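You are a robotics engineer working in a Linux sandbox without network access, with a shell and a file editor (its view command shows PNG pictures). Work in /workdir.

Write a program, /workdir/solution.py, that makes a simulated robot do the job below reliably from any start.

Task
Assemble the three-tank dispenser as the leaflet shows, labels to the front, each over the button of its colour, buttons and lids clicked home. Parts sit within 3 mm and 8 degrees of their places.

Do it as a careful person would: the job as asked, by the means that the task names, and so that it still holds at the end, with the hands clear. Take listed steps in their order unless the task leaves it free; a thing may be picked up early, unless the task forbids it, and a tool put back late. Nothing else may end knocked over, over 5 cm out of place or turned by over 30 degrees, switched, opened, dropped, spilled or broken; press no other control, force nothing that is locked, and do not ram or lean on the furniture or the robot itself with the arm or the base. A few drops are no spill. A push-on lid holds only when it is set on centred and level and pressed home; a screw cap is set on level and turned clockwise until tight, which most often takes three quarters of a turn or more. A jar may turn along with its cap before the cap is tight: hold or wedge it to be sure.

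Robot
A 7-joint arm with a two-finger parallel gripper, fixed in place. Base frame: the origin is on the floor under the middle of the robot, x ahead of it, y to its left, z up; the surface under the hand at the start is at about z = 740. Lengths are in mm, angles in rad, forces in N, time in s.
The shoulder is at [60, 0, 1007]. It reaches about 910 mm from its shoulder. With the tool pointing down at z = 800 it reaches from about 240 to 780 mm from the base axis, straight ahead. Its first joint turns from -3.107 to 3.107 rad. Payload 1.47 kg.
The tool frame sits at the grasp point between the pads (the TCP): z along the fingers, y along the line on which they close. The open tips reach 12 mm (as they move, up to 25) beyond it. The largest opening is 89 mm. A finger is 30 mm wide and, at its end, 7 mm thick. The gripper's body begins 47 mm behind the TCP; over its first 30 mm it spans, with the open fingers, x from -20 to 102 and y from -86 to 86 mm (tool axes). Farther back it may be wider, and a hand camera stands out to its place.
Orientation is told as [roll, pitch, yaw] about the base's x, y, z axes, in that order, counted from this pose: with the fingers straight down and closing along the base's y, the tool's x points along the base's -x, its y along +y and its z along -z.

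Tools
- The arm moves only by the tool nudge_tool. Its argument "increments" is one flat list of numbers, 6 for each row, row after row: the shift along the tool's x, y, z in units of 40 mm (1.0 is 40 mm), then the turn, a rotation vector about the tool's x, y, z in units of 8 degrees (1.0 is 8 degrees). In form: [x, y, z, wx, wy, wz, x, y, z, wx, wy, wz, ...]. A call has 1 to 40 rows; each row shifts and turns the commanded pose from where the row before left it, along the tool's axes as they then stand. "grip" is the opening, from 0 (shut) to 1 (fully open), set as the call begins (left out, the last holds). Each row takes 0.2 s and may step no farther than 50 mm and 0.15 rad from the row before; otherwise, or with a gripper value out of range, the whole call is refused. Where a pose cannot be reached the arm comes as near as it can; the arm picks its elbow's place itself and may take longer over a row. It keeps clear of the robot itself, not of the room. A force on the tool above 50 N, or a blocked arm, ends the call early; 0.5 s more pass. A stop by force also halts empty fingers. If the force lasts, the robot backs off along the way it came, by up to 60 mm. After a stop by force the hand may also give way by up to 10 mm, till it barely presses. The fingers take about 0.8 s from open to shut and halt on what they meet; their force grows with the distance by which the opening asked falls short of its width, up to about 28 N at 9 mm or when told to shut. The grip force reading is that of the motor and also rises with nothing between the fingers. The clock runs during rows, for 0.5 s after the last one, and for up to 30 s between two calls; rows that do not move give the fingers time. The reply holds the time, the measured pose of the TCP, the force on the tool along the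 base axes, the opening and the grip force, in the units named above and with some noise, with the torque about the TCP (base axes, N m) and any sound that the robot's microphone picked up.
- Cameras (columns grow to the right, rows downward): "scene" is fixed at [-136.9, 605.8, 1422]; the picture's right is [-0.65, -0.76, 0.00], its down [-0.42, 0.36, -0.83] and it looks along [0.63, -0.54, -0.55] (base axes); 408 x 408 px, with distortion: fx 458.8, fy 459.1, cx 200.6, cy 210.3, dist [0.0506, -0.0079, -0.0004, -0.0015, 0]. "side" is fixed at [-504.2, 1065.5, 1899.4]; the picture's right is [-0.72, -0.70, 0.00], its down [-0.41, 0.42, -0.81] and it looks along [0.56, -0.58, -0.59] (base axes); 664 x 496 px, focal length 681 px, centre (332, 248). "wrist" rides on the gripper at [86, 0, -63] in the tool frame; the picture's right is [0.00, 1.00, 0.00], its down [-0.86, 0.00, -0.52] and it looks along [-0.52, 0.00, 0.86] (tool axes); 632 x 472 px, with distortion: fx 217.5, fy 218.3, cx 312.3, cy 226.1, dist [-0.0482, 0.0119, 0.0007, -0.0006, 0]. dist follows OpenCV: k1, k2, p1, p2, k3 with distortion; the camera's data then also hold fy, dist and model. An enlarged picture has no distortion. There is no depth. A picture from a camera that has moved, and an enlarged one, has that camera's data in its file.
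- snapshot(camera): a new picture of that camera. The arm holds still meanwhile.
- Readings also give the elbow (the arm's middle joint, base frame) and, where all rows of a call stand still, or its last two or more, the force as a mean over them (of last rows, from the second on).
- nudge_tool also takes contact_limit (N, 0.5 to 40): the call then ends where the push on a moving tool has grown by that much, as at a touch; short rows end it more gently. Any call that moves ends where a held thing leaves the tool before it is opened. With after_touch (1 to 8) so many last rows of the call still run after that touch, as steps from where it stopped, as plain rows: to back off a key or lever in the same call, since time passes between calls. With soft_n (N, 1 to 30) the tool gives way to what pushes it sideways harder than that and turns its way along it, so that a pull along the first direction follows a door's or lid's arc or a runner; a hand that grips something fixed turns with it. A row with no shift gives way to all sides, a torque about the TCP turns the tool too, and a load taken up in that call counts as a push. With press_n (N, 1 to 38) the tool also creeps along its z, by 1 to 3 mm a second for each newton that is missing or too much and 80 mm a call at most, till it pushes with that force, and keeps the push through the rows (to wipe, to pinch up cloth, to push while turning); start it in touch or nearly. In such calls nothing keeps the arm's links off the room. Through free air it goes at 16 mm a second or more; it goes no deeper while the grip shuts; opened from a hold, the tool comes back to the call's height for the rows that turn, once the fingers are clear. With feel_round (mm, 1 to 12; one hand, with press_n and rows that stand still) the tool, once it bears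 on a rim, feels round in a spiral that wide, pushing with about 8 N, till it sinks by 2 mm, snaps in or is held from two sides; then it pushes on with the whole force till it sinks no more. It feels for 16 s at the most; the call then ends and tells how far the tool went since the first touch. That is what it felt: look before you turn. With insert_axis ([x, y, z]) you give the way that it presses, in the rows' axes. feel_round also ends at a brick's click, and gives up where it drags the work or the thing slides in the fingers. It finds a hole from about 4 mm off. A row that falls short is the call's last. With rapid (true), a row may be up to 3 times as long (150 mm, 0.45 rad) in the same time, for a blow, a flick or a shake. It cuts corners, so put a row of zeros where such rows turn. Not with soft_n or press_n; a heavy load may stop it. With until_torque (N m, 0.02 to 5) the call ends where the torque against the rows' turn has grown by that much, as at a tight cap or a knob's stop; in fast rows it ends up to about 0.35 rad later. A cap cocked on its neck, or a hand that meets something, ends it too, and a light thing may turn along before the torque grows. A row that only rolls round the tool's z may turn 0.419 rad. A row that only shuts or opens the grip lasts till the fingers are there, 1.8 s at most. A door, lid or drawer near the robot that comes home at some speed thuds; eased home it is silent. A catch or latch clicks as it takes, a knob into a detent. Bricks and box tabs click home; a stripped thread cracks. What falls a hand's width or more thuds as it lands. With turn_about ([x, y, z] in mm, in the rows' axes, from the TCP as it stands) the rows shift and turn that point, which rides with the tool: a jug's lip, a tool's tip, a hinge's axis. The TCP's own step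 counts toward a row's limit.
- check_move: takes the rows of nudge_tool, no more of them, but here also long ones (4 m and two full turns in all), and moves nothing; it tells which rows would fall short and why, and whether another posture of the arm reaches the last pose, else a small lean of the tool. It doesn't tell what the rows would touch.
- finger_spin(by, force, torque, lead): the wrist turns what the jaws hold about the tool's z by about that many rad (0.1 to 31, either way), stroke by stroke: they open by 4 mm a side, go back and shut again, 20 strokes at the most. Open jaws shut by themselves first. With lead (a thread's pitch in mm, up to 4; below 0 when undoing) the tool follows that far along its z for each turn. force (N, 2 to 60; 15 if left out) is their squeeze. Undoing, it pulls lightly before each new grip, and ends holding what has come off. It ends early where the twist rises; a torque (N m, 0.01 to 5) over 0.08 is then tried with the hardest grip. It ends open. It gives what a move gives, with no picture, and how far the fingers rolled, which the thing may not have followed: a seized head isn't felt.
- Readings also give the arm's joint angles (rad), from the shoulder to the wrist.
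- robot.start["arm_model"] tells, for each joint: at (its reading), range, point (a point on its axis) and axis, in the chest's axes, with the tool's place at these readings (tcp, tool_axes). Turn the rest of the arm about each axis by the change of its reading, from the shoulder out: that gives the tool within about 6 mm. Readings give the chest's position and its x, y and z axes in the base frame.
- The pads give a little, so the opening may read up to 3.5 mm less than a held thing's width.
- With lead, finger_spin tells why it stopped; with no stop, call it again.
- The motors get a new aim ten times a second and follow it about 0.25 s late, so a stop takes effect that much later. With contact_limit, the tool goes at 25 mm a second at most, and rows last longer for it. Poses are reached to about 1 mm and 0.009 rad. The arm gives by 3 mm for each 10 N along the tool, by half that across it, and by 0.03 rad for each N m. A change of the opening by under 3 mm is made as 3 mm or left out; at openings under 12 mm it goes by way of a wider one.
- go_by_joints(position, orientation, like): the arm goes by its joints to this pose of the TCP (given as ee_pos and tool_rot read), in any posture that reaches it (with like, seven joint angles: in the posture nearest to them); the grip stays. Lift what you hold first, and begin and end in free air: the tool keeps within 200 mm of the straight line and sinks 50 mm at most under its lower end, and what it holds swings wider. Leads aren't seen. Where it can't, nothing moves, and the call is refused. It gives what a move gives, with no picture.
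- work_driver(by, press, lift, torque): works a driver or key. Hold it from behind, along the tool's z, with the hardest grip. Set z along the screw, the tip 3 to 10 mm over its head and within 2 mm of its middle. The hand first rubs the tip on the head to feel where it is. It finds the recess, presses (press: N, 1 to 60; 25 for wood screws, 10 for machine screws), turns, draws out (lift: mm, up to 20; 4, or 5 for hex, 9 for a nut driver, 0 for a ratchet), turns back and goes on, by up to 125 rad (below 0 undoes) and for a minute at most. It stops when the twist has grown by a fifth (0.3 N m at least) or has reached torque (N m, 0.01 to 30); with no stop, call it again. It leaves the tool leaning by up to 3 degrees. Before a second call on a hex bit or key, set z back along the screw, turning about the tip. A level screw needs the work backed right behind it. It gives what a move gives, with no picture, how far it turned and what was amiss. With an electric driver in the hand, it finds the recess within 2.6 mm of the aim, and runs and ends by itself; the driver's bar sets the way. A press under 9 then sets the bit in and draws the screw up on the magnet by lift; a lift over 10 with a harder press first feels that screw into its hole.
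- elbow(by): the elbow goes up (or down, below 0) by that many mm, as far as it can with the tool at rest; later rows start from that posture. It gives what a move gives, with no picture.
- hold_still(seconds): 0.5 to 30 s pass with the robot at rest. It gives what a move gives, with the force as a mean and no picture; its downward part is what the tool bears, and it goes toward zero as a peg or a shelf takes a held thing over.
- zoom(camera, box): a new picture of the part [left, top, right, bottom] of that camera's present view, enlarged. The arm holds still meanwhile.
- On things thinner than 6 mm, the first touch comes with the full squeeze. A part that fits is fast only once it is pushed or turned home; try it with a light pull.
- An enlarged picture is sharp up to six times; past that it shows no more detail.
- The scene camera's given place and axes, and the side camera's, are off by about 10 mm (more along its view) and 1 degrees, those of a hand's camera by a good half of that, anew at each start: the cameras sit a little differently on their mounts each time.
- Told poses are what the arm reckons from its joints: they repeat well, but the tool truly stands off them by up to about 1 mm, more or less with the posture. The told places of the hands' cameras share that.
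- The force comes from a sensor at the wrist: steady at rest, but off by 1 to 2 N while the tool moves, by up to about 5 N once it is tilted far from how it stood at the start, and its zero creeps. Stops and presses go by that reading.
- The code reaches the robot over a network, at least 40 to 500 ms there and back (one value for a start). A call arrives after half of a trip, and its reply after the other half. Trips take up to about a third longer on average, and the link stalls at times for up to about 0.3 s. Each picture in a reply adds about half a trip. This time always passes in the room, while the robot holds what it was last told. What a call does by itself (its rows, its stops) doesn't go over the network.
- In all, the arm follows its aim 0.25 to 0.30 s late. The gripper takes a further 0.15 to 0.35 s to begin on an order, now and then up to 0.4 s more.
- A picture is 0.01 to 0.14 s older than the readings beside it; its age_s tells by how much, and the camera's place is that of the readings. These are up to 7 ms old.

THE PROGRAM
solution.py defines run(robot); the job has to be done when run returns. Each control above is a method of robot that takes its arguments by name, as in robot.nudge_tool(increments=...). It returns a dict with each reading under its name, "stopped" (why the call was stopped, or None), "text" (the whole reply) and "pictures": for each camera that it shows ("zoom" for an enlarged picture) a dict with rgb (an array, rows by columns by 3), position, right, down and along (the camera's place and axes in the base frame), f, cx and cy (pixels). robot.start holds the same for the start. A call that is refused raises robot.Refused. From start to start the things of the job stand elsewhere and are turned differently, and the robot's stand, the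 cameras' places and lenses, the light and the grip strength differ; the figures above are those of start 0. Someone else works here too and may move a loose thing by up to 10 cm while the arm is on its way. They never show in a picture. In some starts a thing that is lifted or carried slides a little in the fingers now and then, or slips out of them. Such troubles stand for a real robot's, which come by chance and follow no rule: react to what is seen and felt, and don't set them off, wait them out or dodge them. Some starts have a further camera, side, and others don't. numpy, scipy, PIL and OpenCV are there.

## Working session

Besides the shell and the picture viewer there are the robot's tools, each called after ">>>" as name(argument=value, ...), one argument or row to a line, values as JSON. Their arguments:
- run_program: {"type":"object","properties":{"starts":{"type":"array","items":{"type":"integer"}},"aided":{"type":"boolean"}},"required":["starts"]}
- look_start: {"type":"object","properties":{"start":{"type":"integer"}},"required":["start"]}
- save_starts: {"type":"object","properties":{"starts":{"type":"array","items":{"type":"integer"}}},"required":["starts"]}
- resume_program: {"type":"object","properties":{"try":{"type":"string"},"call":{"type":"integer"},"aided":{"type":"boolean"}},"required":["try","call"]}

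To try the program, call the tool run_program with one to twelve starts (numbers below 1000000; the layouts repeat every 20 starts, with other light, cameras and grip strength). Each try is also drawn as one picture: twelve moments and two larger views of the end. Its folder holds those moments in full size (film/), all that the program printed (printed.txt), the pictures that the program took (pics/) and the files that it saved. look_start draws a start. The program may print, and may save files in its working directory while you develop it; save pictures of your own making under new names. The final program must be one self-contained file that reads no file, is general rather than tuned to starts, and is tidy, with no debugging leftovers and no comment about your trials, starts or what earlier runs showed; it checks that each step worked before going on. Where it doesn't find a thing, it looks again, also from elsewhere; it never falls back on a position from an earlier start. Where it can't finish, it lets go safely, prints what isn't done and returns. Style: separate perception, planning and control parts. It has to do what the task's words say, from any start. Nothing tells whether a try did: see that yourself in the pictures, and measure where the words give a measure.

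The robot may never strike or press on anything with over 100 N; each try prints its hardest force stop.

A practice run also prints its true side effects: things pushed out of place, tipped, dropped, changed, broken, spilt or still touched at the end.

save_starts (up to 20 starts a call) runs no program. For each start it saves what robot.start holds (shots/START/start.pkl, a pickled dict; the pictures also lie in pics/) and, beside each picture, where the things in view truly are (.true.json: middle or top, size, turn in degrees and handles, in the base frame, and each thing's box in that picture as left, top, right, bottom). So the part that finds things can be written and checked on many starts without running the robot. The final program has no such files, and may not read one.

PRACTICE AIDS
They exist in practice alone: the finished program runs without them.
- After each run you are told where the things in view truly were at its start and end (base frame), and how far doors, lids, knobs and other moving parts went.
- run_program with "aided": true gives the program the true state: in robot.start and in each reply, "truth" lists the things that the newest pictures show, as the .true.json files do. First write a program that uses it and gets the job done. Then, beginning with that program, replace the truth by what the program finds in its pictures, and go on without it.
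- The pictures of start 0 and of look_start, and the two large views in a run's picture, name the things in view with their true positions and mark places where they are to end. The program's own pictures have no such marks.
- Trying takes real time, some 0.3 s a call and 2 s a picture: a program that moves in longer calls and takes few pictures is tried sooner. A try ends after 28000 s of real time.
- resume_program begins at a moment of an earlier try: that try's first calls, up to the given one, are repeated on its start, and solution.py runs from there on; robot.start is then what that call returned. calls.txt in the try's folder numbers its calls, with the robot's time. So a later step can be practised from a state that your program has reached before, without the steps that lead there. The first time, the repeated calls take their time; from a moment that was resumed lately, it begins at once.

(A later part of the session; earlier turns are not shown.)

```bash
cd /workdir; cat src/50_planning.py
```

```text
# ======================================================================================
# Planning: postures, clearances, grasps and routes
# ======================================================================================

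ELBOW_PULL = np.array([0, 0, 0.25, 0, 1.0, 0, 0])   # how hard each joint is drawn toward its middle
FREE_AIR = 115.0     # the height over the table at which the hand clears all loose parts
OVER_FALLEN = 65.0   # the height at which a load clears parts that have fallen
CARRY_GAP = 27.0     # how far a load keeps above known things
TILTS = (0, -8, 8, -16, 16, -24, -30)   # the hand's tilts that are tried for a grasp, in degrees


class Kinematics:
    """The arm's model, for telling what it reaches and which way round the hand has to turn."""

    def __init__(self, start):
        model, chest = start["arm_model"], shift(*start["chest position"])
        chest[:3, :3] = np.array(start["chest axes"]).T
        self.zero, self.limits = np.array(model["at"]), np.array(model["range"]).T
        self.points = apply(chest, model["point"])
        self.axes = np.array(model["axis"]) @ chest[:3, :3].T
        self.axes /= np.linalg.norm(self.axes, axis=1, keepdims=True)
        self.tool = chest @ shift(*model["tcp"])
        self.tool[:3, :3] = Rotation.from_matrix(
            chest[:3, :3] @ np.array(model["tool_axes"]).T).as_matrix()
        self.shoulder = self.points[0]

    def forward(self, angles):
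        """Tool poses, joint points and joint axes for rows of joint angles."""
        count = len(angles)
        vectors = (angles - self.zero)[..., None] * self.axes
        turns = Rotation.from_rotvec(vectors.reshape(-1, 3)).as_matrix().reshape(count, 7, 3, 3)
        chain, step = np.tile(np.eye(4), (2, count, 1, 1))
        points, axes = np.empty((2, count, 7, 3))
        for joint, (point, axis) in enumerate(zip(self.points, self.axes)):
            points[:, joint] = chain[:, :3, :3] @ point + chain[:, :3, 3]
            axes[:, joint] = chain[:, :3, :3] @ axis
            step[:, :3, :3], step[:, :3, 3] = turns[:, joint], point - turns[:, joint] @ point
            chain = chain @ step
        return chain @ self.tool, points, axes

    def pose_at(self, posture):
        return self.forward(posture[None])[0][0]

    def solve(self, poses, seeds, rounds=24):
        """Joint angles from these seeds for these poses, and how awkward each is (inf: no reach)."""
        poses, angles = np.array(poses), np.array(seeds, float)
        low, high = self.limits
        for firmness in np.geomspace(30, 3e4, rounds):
            tools, points, axes = self.forward(angles)
            twisted = poses[:, :3, :3] @ tools[:, :3, :3].transpose(0, 2, 1)
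            error = np.c_[(poses - tools)[:, :3, 3] / 300, Rotation.from_matrix(twisted).as_rotvec()]
            slopes = np.dstack([np.cross(axes, tools[:, None, :3, 3] - points) / 300, axes])
            strain = angles.clip(low + 0.45, high - 0.45) - angles
            matrix = firmness * slopes @ slopes.transpose(0, 2, 1)
            matrix += np.eye(7) * (0.5 + ELBOW_PULL + 12 * (strain != 0))[:, None]
            vector = firmness * slopes @ error[..., None]
            vector += (12 * strain - ELBOW_PULL * angles)[..., None]
            step = np.linalg.solve(matrix, vector)[..., 0]
            angles += step / np.maximum(np.abs(step).max(1, keepdims=True) / 0.35, 1)
        strain = np.abs(angles.clip(low + 0.45, high - 0.45) - angles)
        reached = (np.linalg.norm(error, axis=1) < 4e-3) & (strain.max(1) < 0.3) & (angles[:, 5] > -0.7)
        return angles, np.where(reached, 3 * strain.sum(1) + 0.5 * np.abs(angles[:, 4]), np.inf)

    def bearing(self, points):
        return np.arctan2(points[..., 1] - self.shoulder[1], points[..., 0] - self.shoulder[0])

    def roll(self, poses, near=0.0):
        """About the last joint's angle with the elbow upright, wound as near as can be to a given one."""
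        yaw = np.arctan2(-poses[..., 0, 1], poses[..., 1, 1])
        return near + wrap(self.bearing(poses[..., :3, 3]) - yaw + np.pi - near)

    def postures(self, poses):
        """For each pose two elbow-up postures, with the last joint wound either way, and their costs."""
        poses = np.array(poses)
        bearing, roll = self.bearing(poses[:, :3, 3]), self.roll(poses)
        seeds = np.tile([0, 0, 0, 1.3, 0, 1.3, 0], (2, len(poses), 1))
        seeds[..., 6] = roll, roll - 2 * np.pi * np.sign(roll)
        swivel = 2 * (seeds[..., 6] - seeds[..., 6].clip(-2.6, 2.6)).clip(-0.5, 0.5)
        seeds[..., 0], seeds[..., 2], seeds[..., 4] = bearing - swivel, swivel, 0.6 * swivel
        angles, cost = self.solve(np.concatenate([poses, poses]), seeds.reshape(-1, 7))
        return angles.reshape(2, -1, 7), cost.reshape(2, -1)

    def costs(self, poses):
        """How awkward each pose is at best; inf where it is out of reach."""
        return self.postures(poses)[1].min(0)

    def plain_postures(self, bearing, now):
        """Postures with the upper arm and the tool upright, high over the table."""
        return [np.array([bearing + aside, 0, 0, bend, 0, np.pi - bend, np.clip(now[6], -1.6, 1.6)])
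                for bend in (1.85, 1.5) for aside in (0.35, 0.6, 0.0, 0.85)]


@functools.lru_cache(maxsize=None)
def skin(piece, spacing=7.0):
    """Points spread over a solid piece's surface."""
    points = [piece.points]
    for corners in piece.points[ConvexHull(piece.points).simplices]:
        count = int(np.linalg.norm(corners - np.roll(corners, 1, 0), axis=1).max() / spacing) + 1
        parts = [(i, j, count - i - j) for i in range(count + 1) for j in range(count + 1 - i)]
        points.append(np.array(parts) @ corners / count)
    points = np.concatenate(points)
    points = points[np.unique((points / spacing * 1.5).round(), axis=0, return_index=True)[1]]
    return points + piece.radius * np.sign(points - piece.points.mean(0))


def shape_points(shape):
    return np.concatenate([skin(piece) for piece in shape if piece.solid])


def hand_points(gap, held=None):
    """Points on the hand and on what it holds (a shape and its pose), in the tool's axes."""
    points = [skin(piece, 12.0 if piece in HAND_BODY else 6.0) for piece in hand_shape(gap)]
    return np.concatenate(points + ([apply(held[1], shape_points(held[0]))] if held else []))


class Obstacles:
    """Placed shapes, ready for distance checks."""

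    def __init__(self, placed):
        self.pieces = []
        for shape, pose in placed:
            for piece in shape:
                if piece.solid:
                    corners = apply(pose, piece.points)
                    self.pieces.append((piece.planes @ inverse(pose), corners.min(0) - piece.radius,
                                        corners.max(0) + piece.radius))

    def clearance(self, points, least=30.0):
        """The least distance of the points from the shapes, up to a limit."""
        low, high = points.min(0), points.max(0)
        for planes, near, far in self.pieces:
            if least > 0 and (near - least < high).all() and (far + least > low).all():
                close = points[((points > near - least) & (points < far + least)).all(1)]
                if len(close):
                    least = min(least, (close @ planes[:, :3].T + planes[:, 3]).max(1).min())
        return least

    def along(self, poses, points, least=30.0, step=20.0):
        """The same for points that are carried along straight lines through the poses."""
        least = self.clearance(apply(poses[-1], points), least)
        for a, b in zip(poses, poses[1:]):
            for part in np.linspace(0, 1, int(apart(a, b) / step) + 1, endpoint=False):
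                least = self.clearance(apply(between(a, b, part), points), least)
        return least


class Relief:
    """The height of the highest thing over each cell of the table and of the room round it."""

    CELL, CORNER, SIZE = 4.0, np.array([-500.0, -1200.0]), (425, 600)

    def __init__(self, placed, floor):
        self.heights = np.full(self.SIZE, floor, np.float32)
        for planes, near, far in Obstacles(placed).pieces:
            low, high = (self.cell_of(corner).clip(0, self.SIZE) for corner in (near, far + self.CELL))
            cells = np.stack(np.meshgrid(*map(np.arange, low, high), indexing="ij"), -1)
            rooms = -((cells + 0.5) * self.CELL + self.CORNER) @ planes[:, :2].T - planes[:, 3]
            steep = np.where(planes[:, 2] < 0, -1, 1) * np.maximum(np.abs(planes[:, 2]), 1e-6)
            tops, bottoms = (rooms / steep)[..., steep > 0].min(-1), (rooms / steep)[..., steep < 0].max(-1)
            patch = self.heights[low[0]:high[0], low[1]:high[1]]
            patch[:] = np.maximum(patch, np.where(tops >= bottoms, tops, floor))

    def cell_of(self, points):
        return ((points[..., :2] - self.CORNER) / self.CELL).astype(int)

    def widened(self, margin):
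        relief, size = copy.copy(self), 2 * round(margin / self.CELL) + 1
        relief.heights = cv2.dilate(self.heights, cv2.getStructuringElement(cv2.MORPH_ELLIPSE, (size, size)))
        return relief

    def lift(self, clouds):
        """How far each cloud of points has to be raised to lie on top of everything."""
        cells = self.cell_of(clouds).clip(0, np.array(self.SIZE) - 1)
        return (self.heights[cells[..., 0], cells[..., 1]] - clouds[..., 2]).max(-1)


class Course:
    """The hand's way between two poses by two corners: x, y and the part of the turn done there."""

    PARTS = np.linspace(0, 1, 97)

    def __init__(self, kinematics, scene, start, goal, rolls, points, load, height):
        self.kinematics, self.table, self.rolls, self.load = kinematics, scene.table, rolls, load
        self.start, self.goal = start, goal
        self.swing = np.diff(kinematics.bearing(np.array([start, goal])[:, :3, 3]))[0] - (rolls[1] - rolls[0])
        self.tip = untwist(inverse(start) @ turn(z=-self.swing) @ goal)[3:]
        self.sweep = 110 * np.hypot(self.swing, np.linalg.norm(self.tip))
        self.turns = np.array([self.turned(part)[:3, :3] for part in self.PARTS])
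        keep = np.unique(np.concatenate([underside(points @ self.turns[k].T) for k in (0, 48, -1)]))
        self.bodies = (points[keep] @ self.turns.transpose(0, 2, 1)).astype(np.float32)
        relief = Relief(scene.fixtures() + [thing.placed for thing in scene.loose], scene.table.height)
        self.tight, self.wide = relief.widened(4), relief.widened(14 if load is not None else 24)
        self.least = self.table.height + height - self.bodies[..., 2].min(1)

    def turned(self, part):
        return turn(z=part * self.swing) @ shift(*-self.start[:3, 3]) @ self.start @ turn(*part * self.tip)

    def track(self, corners):
        """Rows of x, y, z and the part of the turn along a way, and what that way costs."""
        corners = np.vstack([[*self.start[:2, 3], 0], corners, [*self.goal[:2, 3], 1]])
        marks = np.r_[0, np.cumsum(np.linalg.norm(np.diff(corners, axis=0) * (1, 1, self.sweep), axis=1))]
        along = np.linspace(0, marks[-1], int(marks[-1] / 10) + 2)
        x, y, part = (np.interp(along, marks, column) for column in corners.T)
        which = (part * (len(self.PARTS) - 1)).round().astype(int)
        clouds = self.bodies[which] + np.c_[x, y, 0 * x][:, None].astype(np.float32)
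        tight, wide = self.tight.lift(clouds), self.wide.lift(clouds)
        near_end = np.minimum(along, along[-1] - along) < 28
        end = np.where(along < 28, 0, -1)
        level = np.array([self.start[2, 3], self.goal[2, 3]])[end]
        tight = np.where(near_end & (tight[end] > level + 400), level, tight)   # it starts or ends by a wall
        narrow = wide > tight + 130
        z = np.where(narrow | near_end, tight, wide)
        z = np.maximum(z + (CARRY_GAP if self.load is not None else 25), self.least[which])
        z[[0, -1]] = np.maximum(z[[0, -1]], (self.start[2, 3], self.goal[2, 3]))
        z = (z - (2.0 if self.load is not None else 0.8) * np.abs(along - along[:, None])).max(1)
        rows = np.c_[x, y, z, part]
        rows = np.vstack([[*self.start[:3, 3], 0], rows, [*self.goal[:3, 3], 1]])
        price = 1 + self.risk(rows, self.turns[np.r_[0, which, -1]]) + 25 * np.r_[0, narrow, 0]
        return rows, self.lengths(rows) @ (price[1:] + price[:-1]) / 2

    def lengths(self, rows):
        """About how far the hand moves from row to row."""
        return np.linalg.norm(np.diff(rows, axis=0) * (1, 1, 1, self.sweep), axis=1)

    def risk(self, rows, turns):
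        """What speaks against each place: the arm's limits, and how far a load would fall."""
        kinematics, places = self.kinematics, rows[:, :3]
        wrist = places - 270 * turns[:, :, 2] - kinematics.shoulder
        bearing = kinematics.bearing(places)
        roll = self.rolls[0] + bearing - bearing[0] - rows[:, 3] * self.swing
        risk = 0
        for value, limit in ((np.linalg.norm(wrist, axis=1), 660), (100 * np.abs(roll), 300),
                             (-np.linalg.norm(wrist[:, :2], axis=1), -300),
                             (-np.linalg.norm((places - kinematics.shoulder)[:, :2], axis=1), -300)):
            risk = risk + (value - max(limit, value[0], value[-1])).clip(0)
        if self.load is not None:
            middle = places + turns @ self.load.mean(0)
            fall = places[:, 2] + (turns[:, 2] @ self.load.T).min(1) - self.table.height
            risk += fall.clip(0) / 25 + (50 + fall.clip(0, 80) - self.table.inside(middle)).clip(0) / 15
        return risk

    def best(self):
        """The poses of the cheapest way that a search finds."""
        ends = np.array([[*self.start[:2, 3], 0], [*self.goal[:2, 3], 1]])
        corners = np.linspace(*ends, 4)[1:3]
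        rows, cost = self.track(corners)
        if self.load is None and cost <= 1.3 * (apart(self.start, self.goal) + self.sweep) + 300:
            return self.paced(rows)
        chance = np.random.default_rng(0)
        for spread in np.geomspace(1, 0.06, 400):
            change = chance.normal(size=(2, 3)) * (160, 160, 0.6) * spread
            moved = corners + change * (chance.random((2, 1)) < 0.75)
            moved[:, 2] = np.sort(moved[:, 2].clip(0, 1))
            other, price = self.track(moved)
            if price < cost - 1:
                corners, rows, cost = moved, other, price
        return self.paced(rows)

    def paced(self, rows):
        """Poses along a way, one for each step of the arm; a load is carried more slowly."""
        pace = np.maximum((self.lengths(rows) + 1e-6) / (32 if self.load is None else 15),
                          np.diff(rows[:, 3]) * self.sweep / 14)
        times = np.r_[0, np.cumsum(pace)]
        moments = np.unique(np.concatenate([np.linspace(times[a], times[b], int(times[b] - times[a]) + 2)
                                            for a, b in ((0, 1), (1, -2), (-2, -1))]))[1:]
        return [shift(*row[:3]) @ self.turned(row[3])
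                for row in np.transpose([np.interp(moments, times, column) for column in rows.T])]
< truncated lines 268-326 >
...)),
    "ring": Handling(width=32, tips=1, middle=(0, 4), yaws=ANY_YAW, seat=(0, 110),
                     entry=((0, 33), (0, 23)), rim=18, press=(17, 0, 8), across=(32, 0, 4),
                     push=19.0, caught=0.76),
    "tank": Handling(width=50, tips=65, middle=(0, 77), yaws=(0, 90, -90, 180), seat=(0, 118),
                     entry=((0, 37), (0, 15)), rim=10, press=(39, 0, 90), across=(50, 0, 65)),
    "lid": Handling(width=17.5, tips=12, middle=(0, 19), yaws=ANY_YAW, seat=(0, 201),
                    entry=((0, 22), (0, 12)), rim=7, press=(0, 0, 25), across=(51, 0, 9), clicks=True)}
BUTTON_LENGTHWISE = replace(HANDLING["button"], width=32, middle=(6, 13), yaws=(90, -90))


def seat_of(kind, bay, housing):
    x, z = HANDLING[kind].seat
    return housing @ shift(x, BAY_Y[bay], z)


def way_in(kind, seat):
    """A part's poses on its way in: hovering, just before the seat, and home."""
    return [seat @ shift(x, 0, z) for x, z in HANDLING[kind].entry] + [seat]


def hand_at(how, yaw, tilt, aside):
    """The hand's pose in a part's axes; aside is how far the pads' middle is off the part's."""
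    x, z = how.middle
    pose = hand_pose((x, 0, z), yaw, tilt) @ shift(aside)
    sink = (pose[2, 3] - how.tips - 15 * abs(np.sin(tilt))) / np.cos(tilt)
    return pose @ shift(z=sink - finger_reach(how.width))


def hand_on(kind, yaw, tilt):
    """The usual hand on a part. A tilted hand takes a low part with its lower corner."""
    return hand_at(HANDLING[kind], yaw, tilt, np.clip(tilt / deg(16), -1, 1) * 6 * (kind in ("ring", "lid")))


def headroom(hand, width):
    """How far the hand stays over the plane z = 0. Its body counts as lower than it is."""
    points = hand_points(width + 14)
    return (apply(hand, points)[:, 2] - 9 * (points[:, 2] < -25)).min()


@functools.lru_cache(maxsize=None)
def hands_across(kind, tilt):
    """The hand's poses, in a fallen part's axes, that take it across its y axis; the most upright first."""
    (width, x, z), rest, hands = HANDLING[kind].across, resting(kind, tilt), []
    own = apply(rest, shape_points(SHAPES[kind]))
    for slant, yaw in itertools.product(sorted(range(-48, 69, 6), key=abs), (0, np.pi)):
        hand = hand_pose(apply(rest, (x, 0, z)), yaw, deg(slant))
        inside = apply(inverse(hand), own)
        inside = inside[(np.abs(inside[:, 0]) < 17) & (np.abs(inside[:, 1]) > 10)]
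        hand = hand @ shift(z=min(10, 35 + inside[:, 2].min()) - finger_reach(width))
        lift = max(2 - headroom(hand, width), 0)
        if lift < 10:
            hands.append(inverse(rest) @ shift(z=lift) @ hand)
    return hands


def righted(tilt):
    """The tilt at which a fallen part is set down next: a quarter turn is as much as the hand can do."""
    return int(np.sign(tilt) * max(abs(tilt) - 90, 0))


def righting_hands(kind, tilt):
    """Those hands across a fallen part that can bring it lowest over the table once it is turned."""
    hands, rest = hands_across(kind, tilt), resting(kind, righted(tilt))
    rooms = [min(headroom(rest @ hand, HANDLING[kind].across[0]), 0) for hand in hands]
    return [hand for hand, room in zip(hands, rooms) if room > max(rooms) - 3.5]


def next_hand(kind, tilt):
    """The hand's pose with which a part that rests at this tilt is best taken up again."""
    if tilt and tilt in RESTS[kind]:
        return righting_hands(kind, tilt)[0]
    return inverse(resting(kind, tilt)) @ hand_on(kind, 0, 0)


@dataclass
class Grasp:
    """A way to take a thing: the opening for it, and the loose things that have to go first."""
    thing: Thing
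    part: np.ndarray    # the thing's pose, turned within its symmetry to face the hand
    hand: np.ndarray    # the hand's pose in these axes
    width: float
    cost: float
    gap: float = 0.0
    in_way: list = field(default_factory=list)

    @property
    def pose(self):
        return self.part @ self.hand


def grasps_on(thing, hands=hands_across):
    """All the ways to take a thing."""
    kind, how, period = thing.kind, HANDLING[thing.kind], deg(RESTS[thing.kind][thing.tilt])
    if thing.tilt:
        rest = resting(kind, thing.tilt)
        parts = [thing.ground @ turn(z=spin) @ rest for spin in np.arange(0, 6.2, period)]
        return [Grasp(thing, part, hand, how.across[0], 2 * lean(part @ hand @ FINGERS_DOWN))
                for part in parts for hand in hands(kind, thing.tilt)]
    grasps = []
    for yaw, tilt in itertools.product(deg(how.yaws), deg(TILTS)):
        aside = yaw if kind == "tank" else wrap(yaw, period) if period else 0.0
        cost = abs(tilt) * (3 + (tilt > 0)) + (1.0 if kind == "tank" else 0.7) * min(abs(aside), 1.5)
        part = thing.pose @ turn(z=yaw - aside)
        grasps.append(Grasp(thing, part, hand_on(kind, aside, tilt), how.width, cost))
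    return grasps


def tight_grasps(thing):
    """More ways to take an upright thing in a tight spot. They serve only to move it from there."""
    if thing.tilt:
        return []
    kind, grasps = thing.kind, []
    top = corners_of(SHAPES[kind])[:, 2].max()
    for how in [HANDLING[kind]] + [BUTTON_LENGTHWISE] * (kind == "button"):
        yaws = range(0, 360, 5) if how.yaws is ANY_YAW else how.yaws
        for yaw, tilt, aside in itertools.product(deg(yaws), deg(range(-36, 21, 4)), (-8, 0, 8)):
            if top - how.tips - (15 - aside * np.sign(tilt)) * np.tan(abs(tilt)) > 1.7:
                cost = 3 * abs(tilt) + abs(aside) / 10
                grasps.append(Grasp(thing, thing.pose, hand_at(how, yaw, tilt, aside), how.width, cost))
    return grasps


class Planner:
    """Chooses grasps, places for setting things down, and courses."""

    def __init__(self, kinematics, scene):
        self.kinematics, self.scene = kinematics, scene
        self.tried = []   # the hand's poses at earlier grasps, which are not taken again so readily

    def room_at(self, pose, gap):
        """How far the hand keeps from everything at this pose, up to a limit."""
        placed = self.scene.fixtures() + [thing.placed for thing in self.scene.loose]
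        return Obstacles(placed).clearance(apply(pose, hand_points(gap)), 40.0)

    def struck(self, poses, points, spare, but=None):
        """The loose things that points come near on their way through these poses."""
        return [thing for thing in self.scene.loose if thing is not but
                and Obstacles([thing.placed]).along(poses, points, spare) < spare]

    def can_insert(self, kind, hand, seat):
        """Tells whether a hand that holds a part like this has reach and room to put it in."""
        poses = [pose @ hand for pose in way_in(kind, seat)]
        poses.insert(0, shift(z=50) @ poses[0])
        points = hand_points(HANDLING[kind].width + 9)
        if kind == "button" and apply(hand, points)[:, 2].min() > 9:
            return False   # the pads have to bear on it in line with its stem
        return (np.isfinite(self.kinematics.costs(poses)).all()
                and Obstacles(self.scene.fixtures()).along(poses, points, 5.0) > 0.5)

    def choose(self, options, suits=lambda grasp: True):
        """The best of some grasps on one thing, with its opening and the loose things in its way."""
        if not options:
            return None
        thing, poses = options[0].thing, np.array([option.pose for option in options])
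        costs = np.maximum(self.kinematics.costs(poses), self.kinematics.costs(shift(z=FREE_AIR) @ poses))
        for option, pose, cost in zip(options, poses, costs):
            option.cost += 0.5 * cost + 3 * sum(
                apart(pose, other) < 25 and np.linalg.norm(untwist(inverse(other) @ pose)[3:]) < deg(25)
                for other in self.tried)
        fixed = Obstacles(self.scene.fixtures())
        loose = Obstacles([other.placed for other in self.scene.loose if other is not thing])
        best = None
        for option in sorted(options, key=lambda option: option.cost):
            if option.cost >= (best.cost if best else np.inf):
                break
            path = [shift(z=FREE_AIR) @ option.pose, shift(z=4) @ option.pose]
            for spare, extra in ((14, 0.0), (8, 0.6)):
                points = hand_points(option.width + spare)
                room = fixed.along(path, points, 16.0)
                if room < 3.5:
                    continue
                near = loose.along(path, points, room)
                in_way = self.struck(path, points, 3.5, thing) if near < 3.5 else []
                cost = option.cost + extra + (16 - max(near, 3.5)) ** 2 / 80 + 4 * len(in_way)
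                if cost < (best.cost if best else np.inf) and suits(option):
                    best = replace(option, cost=cost, gap=option.width + spare, in_way=in_way)
                if near >= 16:
                    break
        return best

    def grasp_for_seat(self, thing, seat):
        """The best grasp from which an upright part can be put in its seat."""
        kind, roll = thing.kind, self.kinematics.roll
        options = [option for option in grasps_on(thing) if kind == "tank" or option.hand[1, 1] > 0]
        for option in options:
            option.cost += 0.125 * abs(roll(option.pose) - roll(seat @ option.hand))
        grasp = self.choose(options, lambda option: self.can_insert(kind, option.hand, seat))
        if grasp:
            points = hand_points(HANDLING[kind].width + 9, (SHAPES[kind], inverse(grasp.hand)))
            poses = [pose @ grasp.hand for pose in way_in(kind, seat)]
            grasp.in_way += self.struck([shift(z=FREE_AIR) @ poses[0], *poses], points, 7.0, thing)
            grasp.in_way += self.contents(thing)
        return grasp

    def contents(self, thing):
        """What has fallen into a tray."""
        if thing.kind != "tray":
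            return []
        return self.struck([thing.pose @ shift(z=5)], skin(SHAPES["tray"][0]), 0.1, thing)

    def grasp_for_righting(self, thing):
        """The best free grasp with which a fallen part can be turned toward upright and set down."""
        grasp = self.choose(grasps_on(thing, righting_hands))
        if grasp and not grasp.in_way and next(self.free_spots(thing, grasp.hand, righted(thing.tilt)), None):
            return grasp
        return None

    def grasp_for_clearing(self, things):
        """A free grasp on one of these things, or else on something that hinders taking them."""
        queue = list(things)
        for options in (grasps_on, tight_grasps):
            for thing in queue:
                grasp = self.choose(options(thing))
                if grasp and not grasp.in_way:
                    return grasp
                queue += [other for other in (grasp.in_way if grasp else ()) if other not in queue]
        return None

    def free_spots(self, thing, hand, tilt, keep_free=()):
        """Yields the thing at places where this hand can set it down at a tilt, to be taken up again."""
        scene, rest = self.scene, resting(thing.kind, tilt)
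        placed = scene.fixtures() + [other.placed for other in scene.loose if other is not thing]
        size = 60.0 if thing.kind == "tray" else 35.0
        spots = scene.table.grid(15.0).reshape(-1, 3)
        reach = np.linalg.norm((spots - self.kinematics.shoulder)[:, :2], axis=1)
        spots = spots[(reach > 340) & (reach < 660) & (scene.table.inside(spots) > size)]
        room = np.min([depth_in(other, apply(inverse(pose), spots + z * UP))
                       for other, pose in [*placed, *keep_free] for z in (4, 36)], 0)
        cost = np.linalg.norm(spots - thing.pose[:3, 3], axis=1) / 12 - room.clip(None, size + 45)
        cost -= scene.table.inside(spots).clip(None, 90) / 2
        obstacles, reserved = Obstacles(placed), Obstacles(keep_free)
        own = apply(rest, shape_points(SHAPES[thing.kind]))
        how, hands = HANDLING[thing.kind], [rest @ hand, rest @ next_hand(thing.kind, tilt)]
        fingers = hand_points(max(how.width + 30, how.across[0] + 14 if thing.tilt else 0))
        bodies = [own, *(apply(pose, fingers) for pose in hands)]
        yaws = [0, 35, -35, 70, -70] + [105, -105, 140, -140, 180] * bool(thing.tilt)
        cost[room < size] = np.inf
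        for _ in range(120):
            if np.isinf(cost.min(initial=np.inf)):
                return
            spot = spots[cost.argmin()]
            cost[np.linalg.norm(spots - spot, axis=1) < 25] = np.inf
            for yaw in deg(yaws):
                ground = shift(*spot) @ turn(z=heading(scene.table.axes) + yaw)
                path = [shift(z=FREE_AIR) @ ground, ground]
                stops = [stop @ pose for stop in path for pose in hands]
                if (scene.table.inside(apply(ground, own)).min() > 12
                        and reserved.clearance(apply(ground, own), 10.0) >= 10
                        and all(obstacles.along(path, points, 12.0) >= 12 for points in bodies)
                        and self.kinematics.costs(stops).max() < 1.6):
                    yield replace(thing, pose=ground @ rest, tilt=tilt)
                    break

    def joint_way(self, now, points, chance):
        """Postures that lead the empty hand to a plain one, as far from everything as a search finds."""
        kinematics, scene = self.kinematics, self.scene
        obstacles = Obstacles(scene.fixtures() + [scene.layer(FREE_AIR - 20)])
        low, high = kinematics.limits
        best, most = [], 0.0
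        for goal in kinematics.plain_postures(heading(scene.table.axes), now) * 10:
            via = ((now + goal) / 2 + 0.4 * chance.normal(size=7)).clip(low + 0.25, high - 0.25)
            way = np.r_[np.linspace(now, via, 21)[1:], np.linspace(via, goal, 21)[1:]]
            room = 130.0
            for tool, joints in zip(*kinematics.forward(way)[:2]):
                if room > most:
                    room = min(obstacles.clearance(apply(tool, points), room),
                               obstacles.clearance(joints[3:], room + 60) - 60)
            if room > max(most, 30.0):
                best, most = list(way[4::5]), room
        return best

    def courses(self, start, goal, now, points, load, sure):
        """Yields poses that lead the hand from start to goal, for each way to wind the last joint.

        An empty hand stays above everything loose. A load (its points in the tool's axes) is
        carried no higher than the things in its way ask for, if it is sure where these are.
        """
        height = FREE_AIR if load is None else 0.0 if sure else OVER_FALLEN
        postures, costs = (values[:, 0] for values in self.kinematics.postures([goal]))
        for index in np.argsort(costs + 0.25 * np.abs(postures - now).max(1)):
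            if np.isfinite(costs[index]):
                rolls = self.kinematics.roll(start, now[6]), self.kinematics.roll(goal, postures[index, 6])
                yield Course(self.kinematics, self.scene, start, goal, rolls, points, load, height).best()
```

```bash
cd /workdir; cat src/70_job.py
```

```text
# ======================================================================================
# Control: taking parts up and setting them down
# ======================================================================================

class Handler(Worker):
    """Takes parts up, watches how they lie in the fingers, and sets them down."""

    def __init__(self, robot):
        super().__init__(robot)
        self.width = 0.0   # of the part in the fingers

    def holding(self, kind):
        """Tells whether the opening fits the part's width; a rubber ring gives more."""
        return -(7 if kind == "ring" else 3.5) < self.arm.gap - self.width < 3

    def find_again(self, thing, span, blockers):
        """A close look at a part that is about to be gripped. Gives its pose; if hidden, as last seen."""
        yaws = turns(thing.kind, span if RESTS[thing.kind][thing.tilt] else 0)
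        view = self.camera.close(thing.corners, span + 6)
        if not in_sight(view, thing, blockers):
            LOG("  hidden")
            return thing.pose
        seen = examine([view], thing, self.scene.wood, blockers, (span, span, 0), yaws)
        LOG("  seen", DEBUG[-1].notes, SHOW(inverse(thing.pose) @ DEBUG[-1].pose))
        if seen is None or (thing.kind == "button" and abs(wrap(seen.hue - thing.hue)) > 0.7):
            raise Trouble(f"the {thing.kind} is no longer where it was")
        return seen.pose

    def pick(self, grasp):
        """Grips a part, after checking that nothing near it has been moved, and measures how it is held."""
        arm, scene, thing = self.arm, self.scene, grasp.thing
        LOG("PICK", thing.kind, thing.tilt, grasp.part[:3, 3], "cost", round(grasp.cost, 2), "gap", grasp.gap, SHOW(grasp.pose @ FINGERS_DOWN))
        self.planner.tried.append(grasp.pose)
        lift = scene.table.height + FREE_AIR - apply(grasp.pose, hand_points(grasp.gap))[:, 2].min()
        self.travel_with(shift(z=max(lift, 45)) @ grasp.pose, grasp.gap, with_leeway(grasp.pose))
        arm.rest()
        if scene.changed(self.camera.whole(), grasp.part[:3, 3]):
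            raise Trouble("something has been moved")
        arm.approach(shift(z=45) @ grasp.pose)
        blockers = scene.everything(but=thing)
        thing.pose = self.find_again(thing.at(grasp.part), 8.0, blockers)
        target = thing.pose @ grasp.hand
        arm.move(shift(z=45) @ target)
        arm.approach(target)
        arm.settle(target, 1.0)
        self.find_again(thing, 2.0, blockers)
        arm.grip(0)
        self.width = grasp.width
        if not self.holding(thing.kind):
            raise Trouble(f"the fingers missed the {thing.kind}")
        fit = fit_shape([self.camera.close(thing.corners, 10)], SHAPES[thing.kind], thing.pose,
                        (2, 3, 0, 0, 0, 0.05), FINE, blockers, thing.ground)
        LOG("  gripped", round(fit.match, 2), fit.points, SHOW(grasp.hand @ inverse(arm.pose) @ fit.pose))
        gone = [thing, *self.planner.contents(thing)]
        scene.loose = [other for other in scene.loose if other not in gone]
        may_hide_parts = thing.kind == "tray" and any(self.lost.values())
        self.stale |= len(gone) > 1 or may_hide_parts
        self.held = thing.at(inverse(arm.pose) @ fit.pose)
        self.draw_out()

    def draw_out(self):
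        """Takes a tray or a button that reaches into the housing out to the front."""
        arm, housing = self.arm, self.scene.housing
        x, y, z = apply(inverse(housing) @ arm.pose, self.held.corners).T
        inside = (x > -37) & (x < WALL_FRONT + 3) & (np.abs(y) < 112) & (z < SHELF_TOP - 3)
        if HANDLING[self.held.kind].way[0] and inside.any():
            arm.approach(shift(z=max(PLATE_TOP + 12 - z.min(), 0)) @ arm.aim)
            arm.approach(shift(*housing[:3, 0] * (-62 - x[inside].max())) @ arm.aim)

    def check_hold(self, also=np.zeros((0, 3))):
        """Measures anew how the part lies between the fingers: it may have slid.

        Gives the picture, which shows some further points as well.
        """
        held = self.held
        if not self.holding(held.kind):
            raise Trouble(f"the {held.kind} has left the fingers")
        corners = apply(self.arm.pose, held.corners)
        view = self.camera.close(np.r_[corners, corners - 20 * UP, also], 12)
        pose = find_in_fingers(view, held, self.scene.built())
        held.pose = inverse(view.tool) @ (shift(z=-12) @ view.tool @ held.pose if pose is None else pose)
        if pose is None:
            raise Trouble(f"it can't be told how the {held.kind} lies in the fingers")
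        return view

    def let_go(self):
        self.arm.grip(self.width + 9)
        self.held = None

    def put_down(self, depth):
        """Lowers the held part until it touches something, and lets go."""
        self.arm.feel(shift(z=-depth) @ self.arm.aim, 3.0, 2.0)
        if not self.holding(self.held.kind):
            raise Trouble(f"the {self.held.kind} has left the fingers")
        self.let_go()

    def set_aside(self, tilt, keep_free=()):
        """Sets the held part down on a free spot of the table, at this tilt."""
        arm, held = self.arm, self.held
        self.draw_out()
        spots = self.planner.free_spots(held.at(arm.pose @ held.pose), inverse(held.pose), tilt, keep_free)
        for spot in itertools.islice(spots, 6):
            LOG("ASIDE", held.kind, tilt, spot.pose[:3, 3], SHOW(spot.pose @ inverse(held.pose) @ FINGERS_DOWN))
            down = spot.pose @ inverse(held.pose)
            if self.glide(shift(z=CARRY_GAP) @ down, with_leeway(down)):
                self.check_hold()
                arm.move(shift(z=CARRY_GAP) @ spot.pose @ inverse(held.pose))
                self.put_down(CARRY_GAP + 8)
                self.scene.loose.append(spot)
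                self.stale |= tilt != held.tilt
                if spot.kind == "tank" and spot.hue is None and not self.stale:
                    self.rise()
                    self.scene.loose[-1] = self.study_tank(spot, [], False)
                return
        raise NoWay(f"there is no room to set the {held.kind} down")

    def clear_away(self, things, keep_free=()):
        """Moves one of these things, or something that hinders that, to a free spot."""
        grasp = self.planner.grasp_for_clearing(things)
        if grasp is None:
            raise NoWay(f"the {things[0].kind} can't be taken up")
        self.pick(grasp)
        self.set_aside(grasp.thing.tilt, [(WORKING_ROOM, self.scene.housing), *keep_free])

    def stand_up(self, thing):
        """Turns a fallen part toward upright; where it lies badly for that, moves it first."""
        grasp = self.planner.grasp_for_righting(thing)
        if grasp is None:
            return self.clear_away([thing])
        self.pick(grasp)
        return self.set_aside(righted(thing.tilt))

    def recover(self):
        """Gets the hand empty and free after something went wrong."""
        arm = self.arm
        with contextlib.suppress(*MISHAPS):
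            arm.rest()
            if self.held and self.holding(self.held.kind):
                self.set_aside(self.held.tilt)
        if self.held:
            self.stale = True
            with contextlib.suppress(Trouble):
                if self.holding(self.held.kind):
                    lowest = apply(arm.pose, hand_points(arm.gap))[:, 2].min()
                    self.put_down(lowest - self.scene.table.height + 2)
            self.held = None
        with contextlib.suppress(Trouble):
            if arm.loaded:
                arm.grip(arm.gap + 9)
            self.rise()


# ======================================================================================
# The job
# ======================================================================================

TRAY = ("tray", 1)
STEPS = [TRAY] + [(kind, bay) for kind in ("button", "valve", "ring", "tank", "lid") for bay in range(3)]
RESTS_ON = {"ring": "valve", "tank": "ring", "lid": "tank"}
COLOURED = ("button", "tank")
BAY_NAMES = ("left", "middle", "right")
ATTEMPTS = 8   # for each step


class Assembler(Handler):
    """Fetches the parts one by one, puts them in and checks them."""

    def __init__(self, robot):
        super().__init__(robot)
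        self.done, self.failures = set(), dict.fromkeys(STEPS, 0)
        self.tray_searched = set()

    def belongs(self, thing, bay):
        """Tells whether a part may go in this bay: buttons and labels must have the leaflet's colour."""
        if thing.kind not in COLOURED:
            return True
        return thing.hue is not None and np.argmin(np.abs(wrap(np.array(self.bay_hues) - thing.hue))) == bay

    def fetch(self, kind, bay):
        """Takes up a part for this seat, after standing it up and clearing away what hinders that."""
        scene, seat = self.scene, seat_of(kind, bay, self.scene.housing)
        for _ in range(10):
            if self.stale:
                self.survey()
            things = [thing for thing in scene.loose if thing.kind == kind]
            ready = [thing for thing in things if not thing.tilt and self.belongs(thing, bay)]
            fallen = [thing for thing in things if thing.tilt]
            unread = [thing for thing in things if not thing.tilt and kind == "tank" and thing.hue is None]
            grasps = filter(None, [self.planner.grasp_for_seat(thing, seat) for thing in ready])
            grasp = min(grasps, key=lambda grasp: grasp.cost + 4 * len(grasp.in_way), default=None)
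            if grasp and not grasp.in_way:
                return self.pick(grasp)
            if grasp:
                self.clear_away(grasp.in_way, [(hand_shape(grasp.gap), grasp.pose)])
            elif self.may_lie_in_tray(kind, bay, ready + fallen):
                self.take_tray_out()
                raise NoWay("the tray has to go back in first")
            elif ready:
                self.clear_away(ready)
            elif unread:
                self.clear_away(unread)
            elif fallen:
                self.stand_up(fallen[0])
            else:
                raise Missing(f"no {kind} for the {BAY_NAMES[bay]} bay is in sight")
        raise NoWay(f"the way to the {kind} can't be cleared")

    def may_lie_in_tray(self, kind, bay, things):
        """Tells whether the part for a seat is, or may be, in the fitted tray and out of reach there."""
        tray = self.scene.fitted.get(TRAY)
        if tray is None or (not things and (not self.lost[kind] or (kind, bay) in self.tray_searched)):
            return False
        self.tray_searched.add((kind, bay))
        return all(thing in self.planner.contents(tray) for thing in things)

    def take_tray_out(self):
        """Sets the fitted tray aside, so that what lies in it can be seen and reached."""
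        tray = self.scene.fitted.pop(TRAY)
        self.scene.loose.append(tray)
        self.done.discard(TRAY)
        self.clear_away([tray])
        self.stale, self.lost = True, dict.fromkeys(SHAPES, 0)

    # ---- Putting a part in

    def local_seat(self, view, kind, bay):
        """The seat as this view shows it: the arm's reckoning is off a little with each posture."""
        scene = self.scene
        in_hand = [(SHAPES[kind], view.tool @ self.held.pose)] if self.held else []
        if kind == "lid":
            tank = scene.fitted["tank", bay]
            freedom = (1.0, 1.0, 0.3, 0, 0, 0.02)
            if in_hand:
                rim = search_shape([view], TANK_RIM, tank.pose, (3, 3, 0), 0.5, deg([-2, 0, 2]), in_hand)
                fit = fit_shape([view], TANK_RIM, rim, freedom, FINE[2:], in_hand, noise=0.0)
            else:
                fit = fit_shape([view], *tank.placed, freedom, FINE[1:], noise=0.0)
            LOG("  seat", round(fit.match, 2), fit.points, SHOW(inverse(tank.pose) @ fit.pose))
            return fit.pose @ shift(z=HANDLING["lid"].seat[1] - HANDLING["tank"].seat[1])
        fit = fit_shape([view], HOUSING, scene.housing, (1.0, 1.0, 0.3, 0, 0, 0.002), FINE[1:],
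                        in_hand + scene.built()[1:], noise=0.0)
        LOG("  seat", round(fit.match, 2), fit.points, SHOW(inverse(scene.housing) @ fit.pose))
        return seat_of(kind, bay, fit.pose)

    def drive(self, home, way, unloaded, limit_at):
        """Pushes toward home in small steps, up to a force that depends on how far it still is.

        A part that slips on as the hand eases off is pushed again. Gives the distance left; if the
        part has slid in the fingers, the distance at which it was held up.
        """
        arm, clicks, force, held_up = self.arm, self.arm.clicks, 0.0, []

        def short():
            return (home - arm.pose)[:3, 3] @ way

        def finished():
            return force >= limit_at(short()) or short() < -4 or (arm.clicks > clicks and short() < 3)
        for _ in range(30):
            if finished():
                arm.relax(unloaded)
                if finished():
                    break
                force = 0.0
            force = arm.push(way, np.clip((limit_at(short()) - force) / 2.2, 1.0, 3.0), unloaded)
            held_up += [short()] if force > 22 else []
        arm.relax(unloaded)
        LOG("  driven: short", round(short(), 1), "force", round(force, 1), "clicks", arm.clicks - clicks, "side", (home - arm.pose)[:3, 3])
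        return 0.0 if arm.clicks > clicks else held_up[0] if held_up and short() < -2.5 else short()

    def lower_between_rails(self, seat, home):
        """Lowers the tray onto the plate. Where it meets a rail, it steps away from that side."""
        arm, high, unloaded = self.arm, self.arm.aim, self.arm.moment
        for _ in range(6):
            arm.feel(shift(z=-16) @ high, 3.0, 2.5)
            LOG("  lowered", (arm.pose - home)[:3, 3])
            if (arm.pose - home)[2, 3] < 3:
                return True
            arm.move(shift(z=-1.5) @ arm.aim, rest=2)
            high = shift(*-np.sign((arm.moment - unloaded) @ seat[:3, 0]) * 0.8 * seat[:3, 1]) @ high
            arm.move(high)
        return False

    def put_in(self, kind, seat, feel_round):
        """Takes the held part along its way in. Tells whether it got well in; if not, backs out."""
        arm, how, way = self.arm, HANDLING[kind], seat[:3, :3] @ HANDLING[kind].way
        hover, start, home = [stop @ inverse(self.held.pose) for stop in way_in(kind, seat)]

        def limit_at(short):
            return 14.0 if short > how.rim - 3 else how.push if how.clicks or short > 2 else 7.0
        arm.move(hover)
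        unloaded = arm.rest()
        arm.feel(start, 6.0, 8.0)
        if apart(arm.pose, start) < 4:
            arm.settle(start, 0.6, way)
            if kind != "tray" or self.lower_between_rails(seat, home):
                arm.feel(shift(*way * ((home - start)[:3, 3] @ way + 4)) @ arm.aim, 5.0, 2.5)
                LOG("  felt", (home - arm.pose)[:3, 3])
                short = self.drive(home, way, unloaded, limit_at) if self.holding(kind) else np.inf
                if short > how.rim - 3 and feel_round and self.holding(kind):
                    arm.feel_round(way)
                    short = self.drive(home, way, unloaded, limit_at)
                if -3.5 < short < how.caught * how.rim:
                    return True
            arm.move(start)
        arm.move(hover)
        return False

    def insert(self, kind, bay):
        """Puts the held part in its seat and lets go. Gives the seat as it was seen."""
        seat = seat_of(kind, bay, self.scene.housing)
        hover, start, home = [stop @ inverse(self.held.pose) for stop in way_in(kind, seat)]
        self.travel(hover, [start, *with_leeway(home)])
        for attempt in range(4):
            view = self.check_hold(Thing(kind, seat).corners)
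            if not self.planner.can_insert(kind, inverse(self.held.pose), seat):
                raise NoWay(f"the {kind} has slid too far in the fingers")
            seat = self.local_seat(view, kind, bay)
            if self.put_in(kind, seat, attempt > 0 and kind != "tray") and self.holding(kind):
                self.let_go()
                return seat
        raise Trouble(f"the {kind} doesn't go in")

    def press_home(self, kind, seat):
        """Presses a part that sits in its seat home with the finger tips."""
        arm, how = self.arm, HANDLING[kind]
        (gap, x, z), way = how.press, seat[:3, :3] @ how.way
        home = seat @ hand_pose((x, 0, z + finger_reach(gap)), 0)
        start = shift(*-way * (how.rim + 5)) @ home

        def limit_at(short):
            return how.push if how.clicks else 28.0 if short > 1.5 else 14.0
        arm.move(shift(z=35) @ arm.aim)
        self.travel_with(start, gap, with_leeway(home))
        unloaded = arm.rest()
        arm.settle(start, 0.8, way)
        arm.feel(shift(*way * (how.rim + 9)) @ arm.aim, 5.0, 2.5)
        self.drive(home, way, unloaded, limit_at)
        arm.move(start)

    def inspect(self, kind, bay, yaw):
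        """Looks at a seat. Gives it as seen, and the part that is found in or just before it."""
        scene, shape, how = self.scene, SHAPES[kind], HANDLING[kind]
        seat = seat_of(kind, bay, scene.housing)
        target = apply(seat, corners_of(shape).mean(0))
        if not self.visit(viewpoint(target, far, heading(seat) + yaw, deg(tilt))
                          for far, tilt in ((190, -8), (190, 0), (240, 0), (300, 8))):
            raise NoWay(f"the {kind} can't be looked at")
        view = self.camera.close(Thing(kind, seat).corners, 22)
        seat = self.local_seat(view, kind, bay)
        others = scene.built(but=(kind, bay))
        along = np.abs(how.way)
        guess = search_shape([view], shape, seat @ shift(*-8 * how.way), 11 * along, 1.0, blockers=others)
        freedom = np.r_[0.6 + 2 * along, 0.02, 0.02, 0.03]
        fit = fit_shape([view], shape, guess, freedom, FINE, others, noise=0.0)
        thing = recognise([view], Thing(kind, fit.pose, match=fit.match), scene.wood, others)
        LOG("  placed", kind, DEBUG[-1].notes, fit.points, SHOW(inverse(seat) @ fit.pose), thing is not None)
        if thing and kind == "tank":
            thing = read_label([view], thing, scene.wood, others)
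        return seat, thing if fit.match > 0.5 else None

    # ---- The steps

    def install(self, kind, bay):
        """Fetches a part and puts it in. One that should click and did not is pressed home."""
        scene = self.scene
        self.fetch(kind, bay)
        part, clicks = self.held, self.arm.clicks
        seat = self.insert(kind, bay)
        scene.fitted[kind, bay] = part.at(seat_of(kind, bay, scene.housing))
        if HANDLING[kind].clicks and self.arm.clicks == clicks:
            self.press_home(kind, seat)

    def confirm(self, kind, bay):
        """Makes sure that the right part is home in a seat, pressing it if it stands out."""
        for yaw in deg([0, 25, -25]):
            seat, thing = self.inspect(kind, bay, yaw)
            if thing is None or not self.belongs(thing, bay):
                continue
            off = untwist(inverse(seat) @ thing.pose)
            if np.linalg.norm(off[3:]) > deg(6):
                continue
            if off[:3] @ HANDLING[kind].way < -2:
                self.press_home(kind, seat)
            elif np.linalg.norm(off[:3]) < 2.6:
                return
        del self.scene.fitted[kind, bay]
        raise Trouble(f"the {kind} is not in its place")

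    def next_step(self):
        """The first step of the leaflet that is not done, can be done and has not been given up."""
        for kind, bay in STEPS:
            ready = kind not in RESTS_ON or (RESTS_ON[kind], bay) in self.done
            if ready and (kind, bay) not in self.done and self.failures[kind, bay] < ATTEMPTS:
                return kind, bay
        return None

    def work(self):
        """Goes through the steps. After a mishap it frees the hand and takes the step up again."""
        while step := self.next_step():
            try:
                LOG("=====", *step)
                LOG_STATE(self)
                if step not in self.scene.fitted:
                    self.install(*step)
                self.confirm(*step)
                self.done.add(step)
            except MISHAPS as trouble:
                LOG("TROUBLE", *step, trouble, "" if isinstance(trouble, Trouble) else "CRASH " + __import__("traceback").format_exc())
                LOG_STATE(self)
                self.failures[step] += ATTEMPTS / 2 if isinstance(trouble, Missing) else 1
                self.stale |= not isinstance(trouble, NoWay)
                self.recover()

    def assemble(self):
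        """Does all the steps; then tries again what is left, and looks at each part with nothing on it."""
        self.work()
        self.failures = {step: min(count, ATTEMPTS - 3) for step, count in self.failures.items()}
        self.done = {(kind, bay) for kind, bay in self.done if kind in RESTS_ON.values()}
        self.work()


def run(robot):
    try:
        job = Assembler(robot)
    except MISHAPS as trouble:
        print("Nothing is done: the table was not found.", trouble)
        return
    try:
        job.get_bearings()
        LOG_CAL(job)
        job.assemble()
    except MISHAPS as trouble:
        print("Stopped:", trouble)
    finally:
        job.recover()
    missing = [kind if kind == "tray" else f"{BAY_NAMES[bay]} {kind}" for kind, bay in STEPS
               if (kind, bay) not in job.done]
    print("Not done: " + ", ".join(missing) if missing else "The dispenser is assembled.")
```

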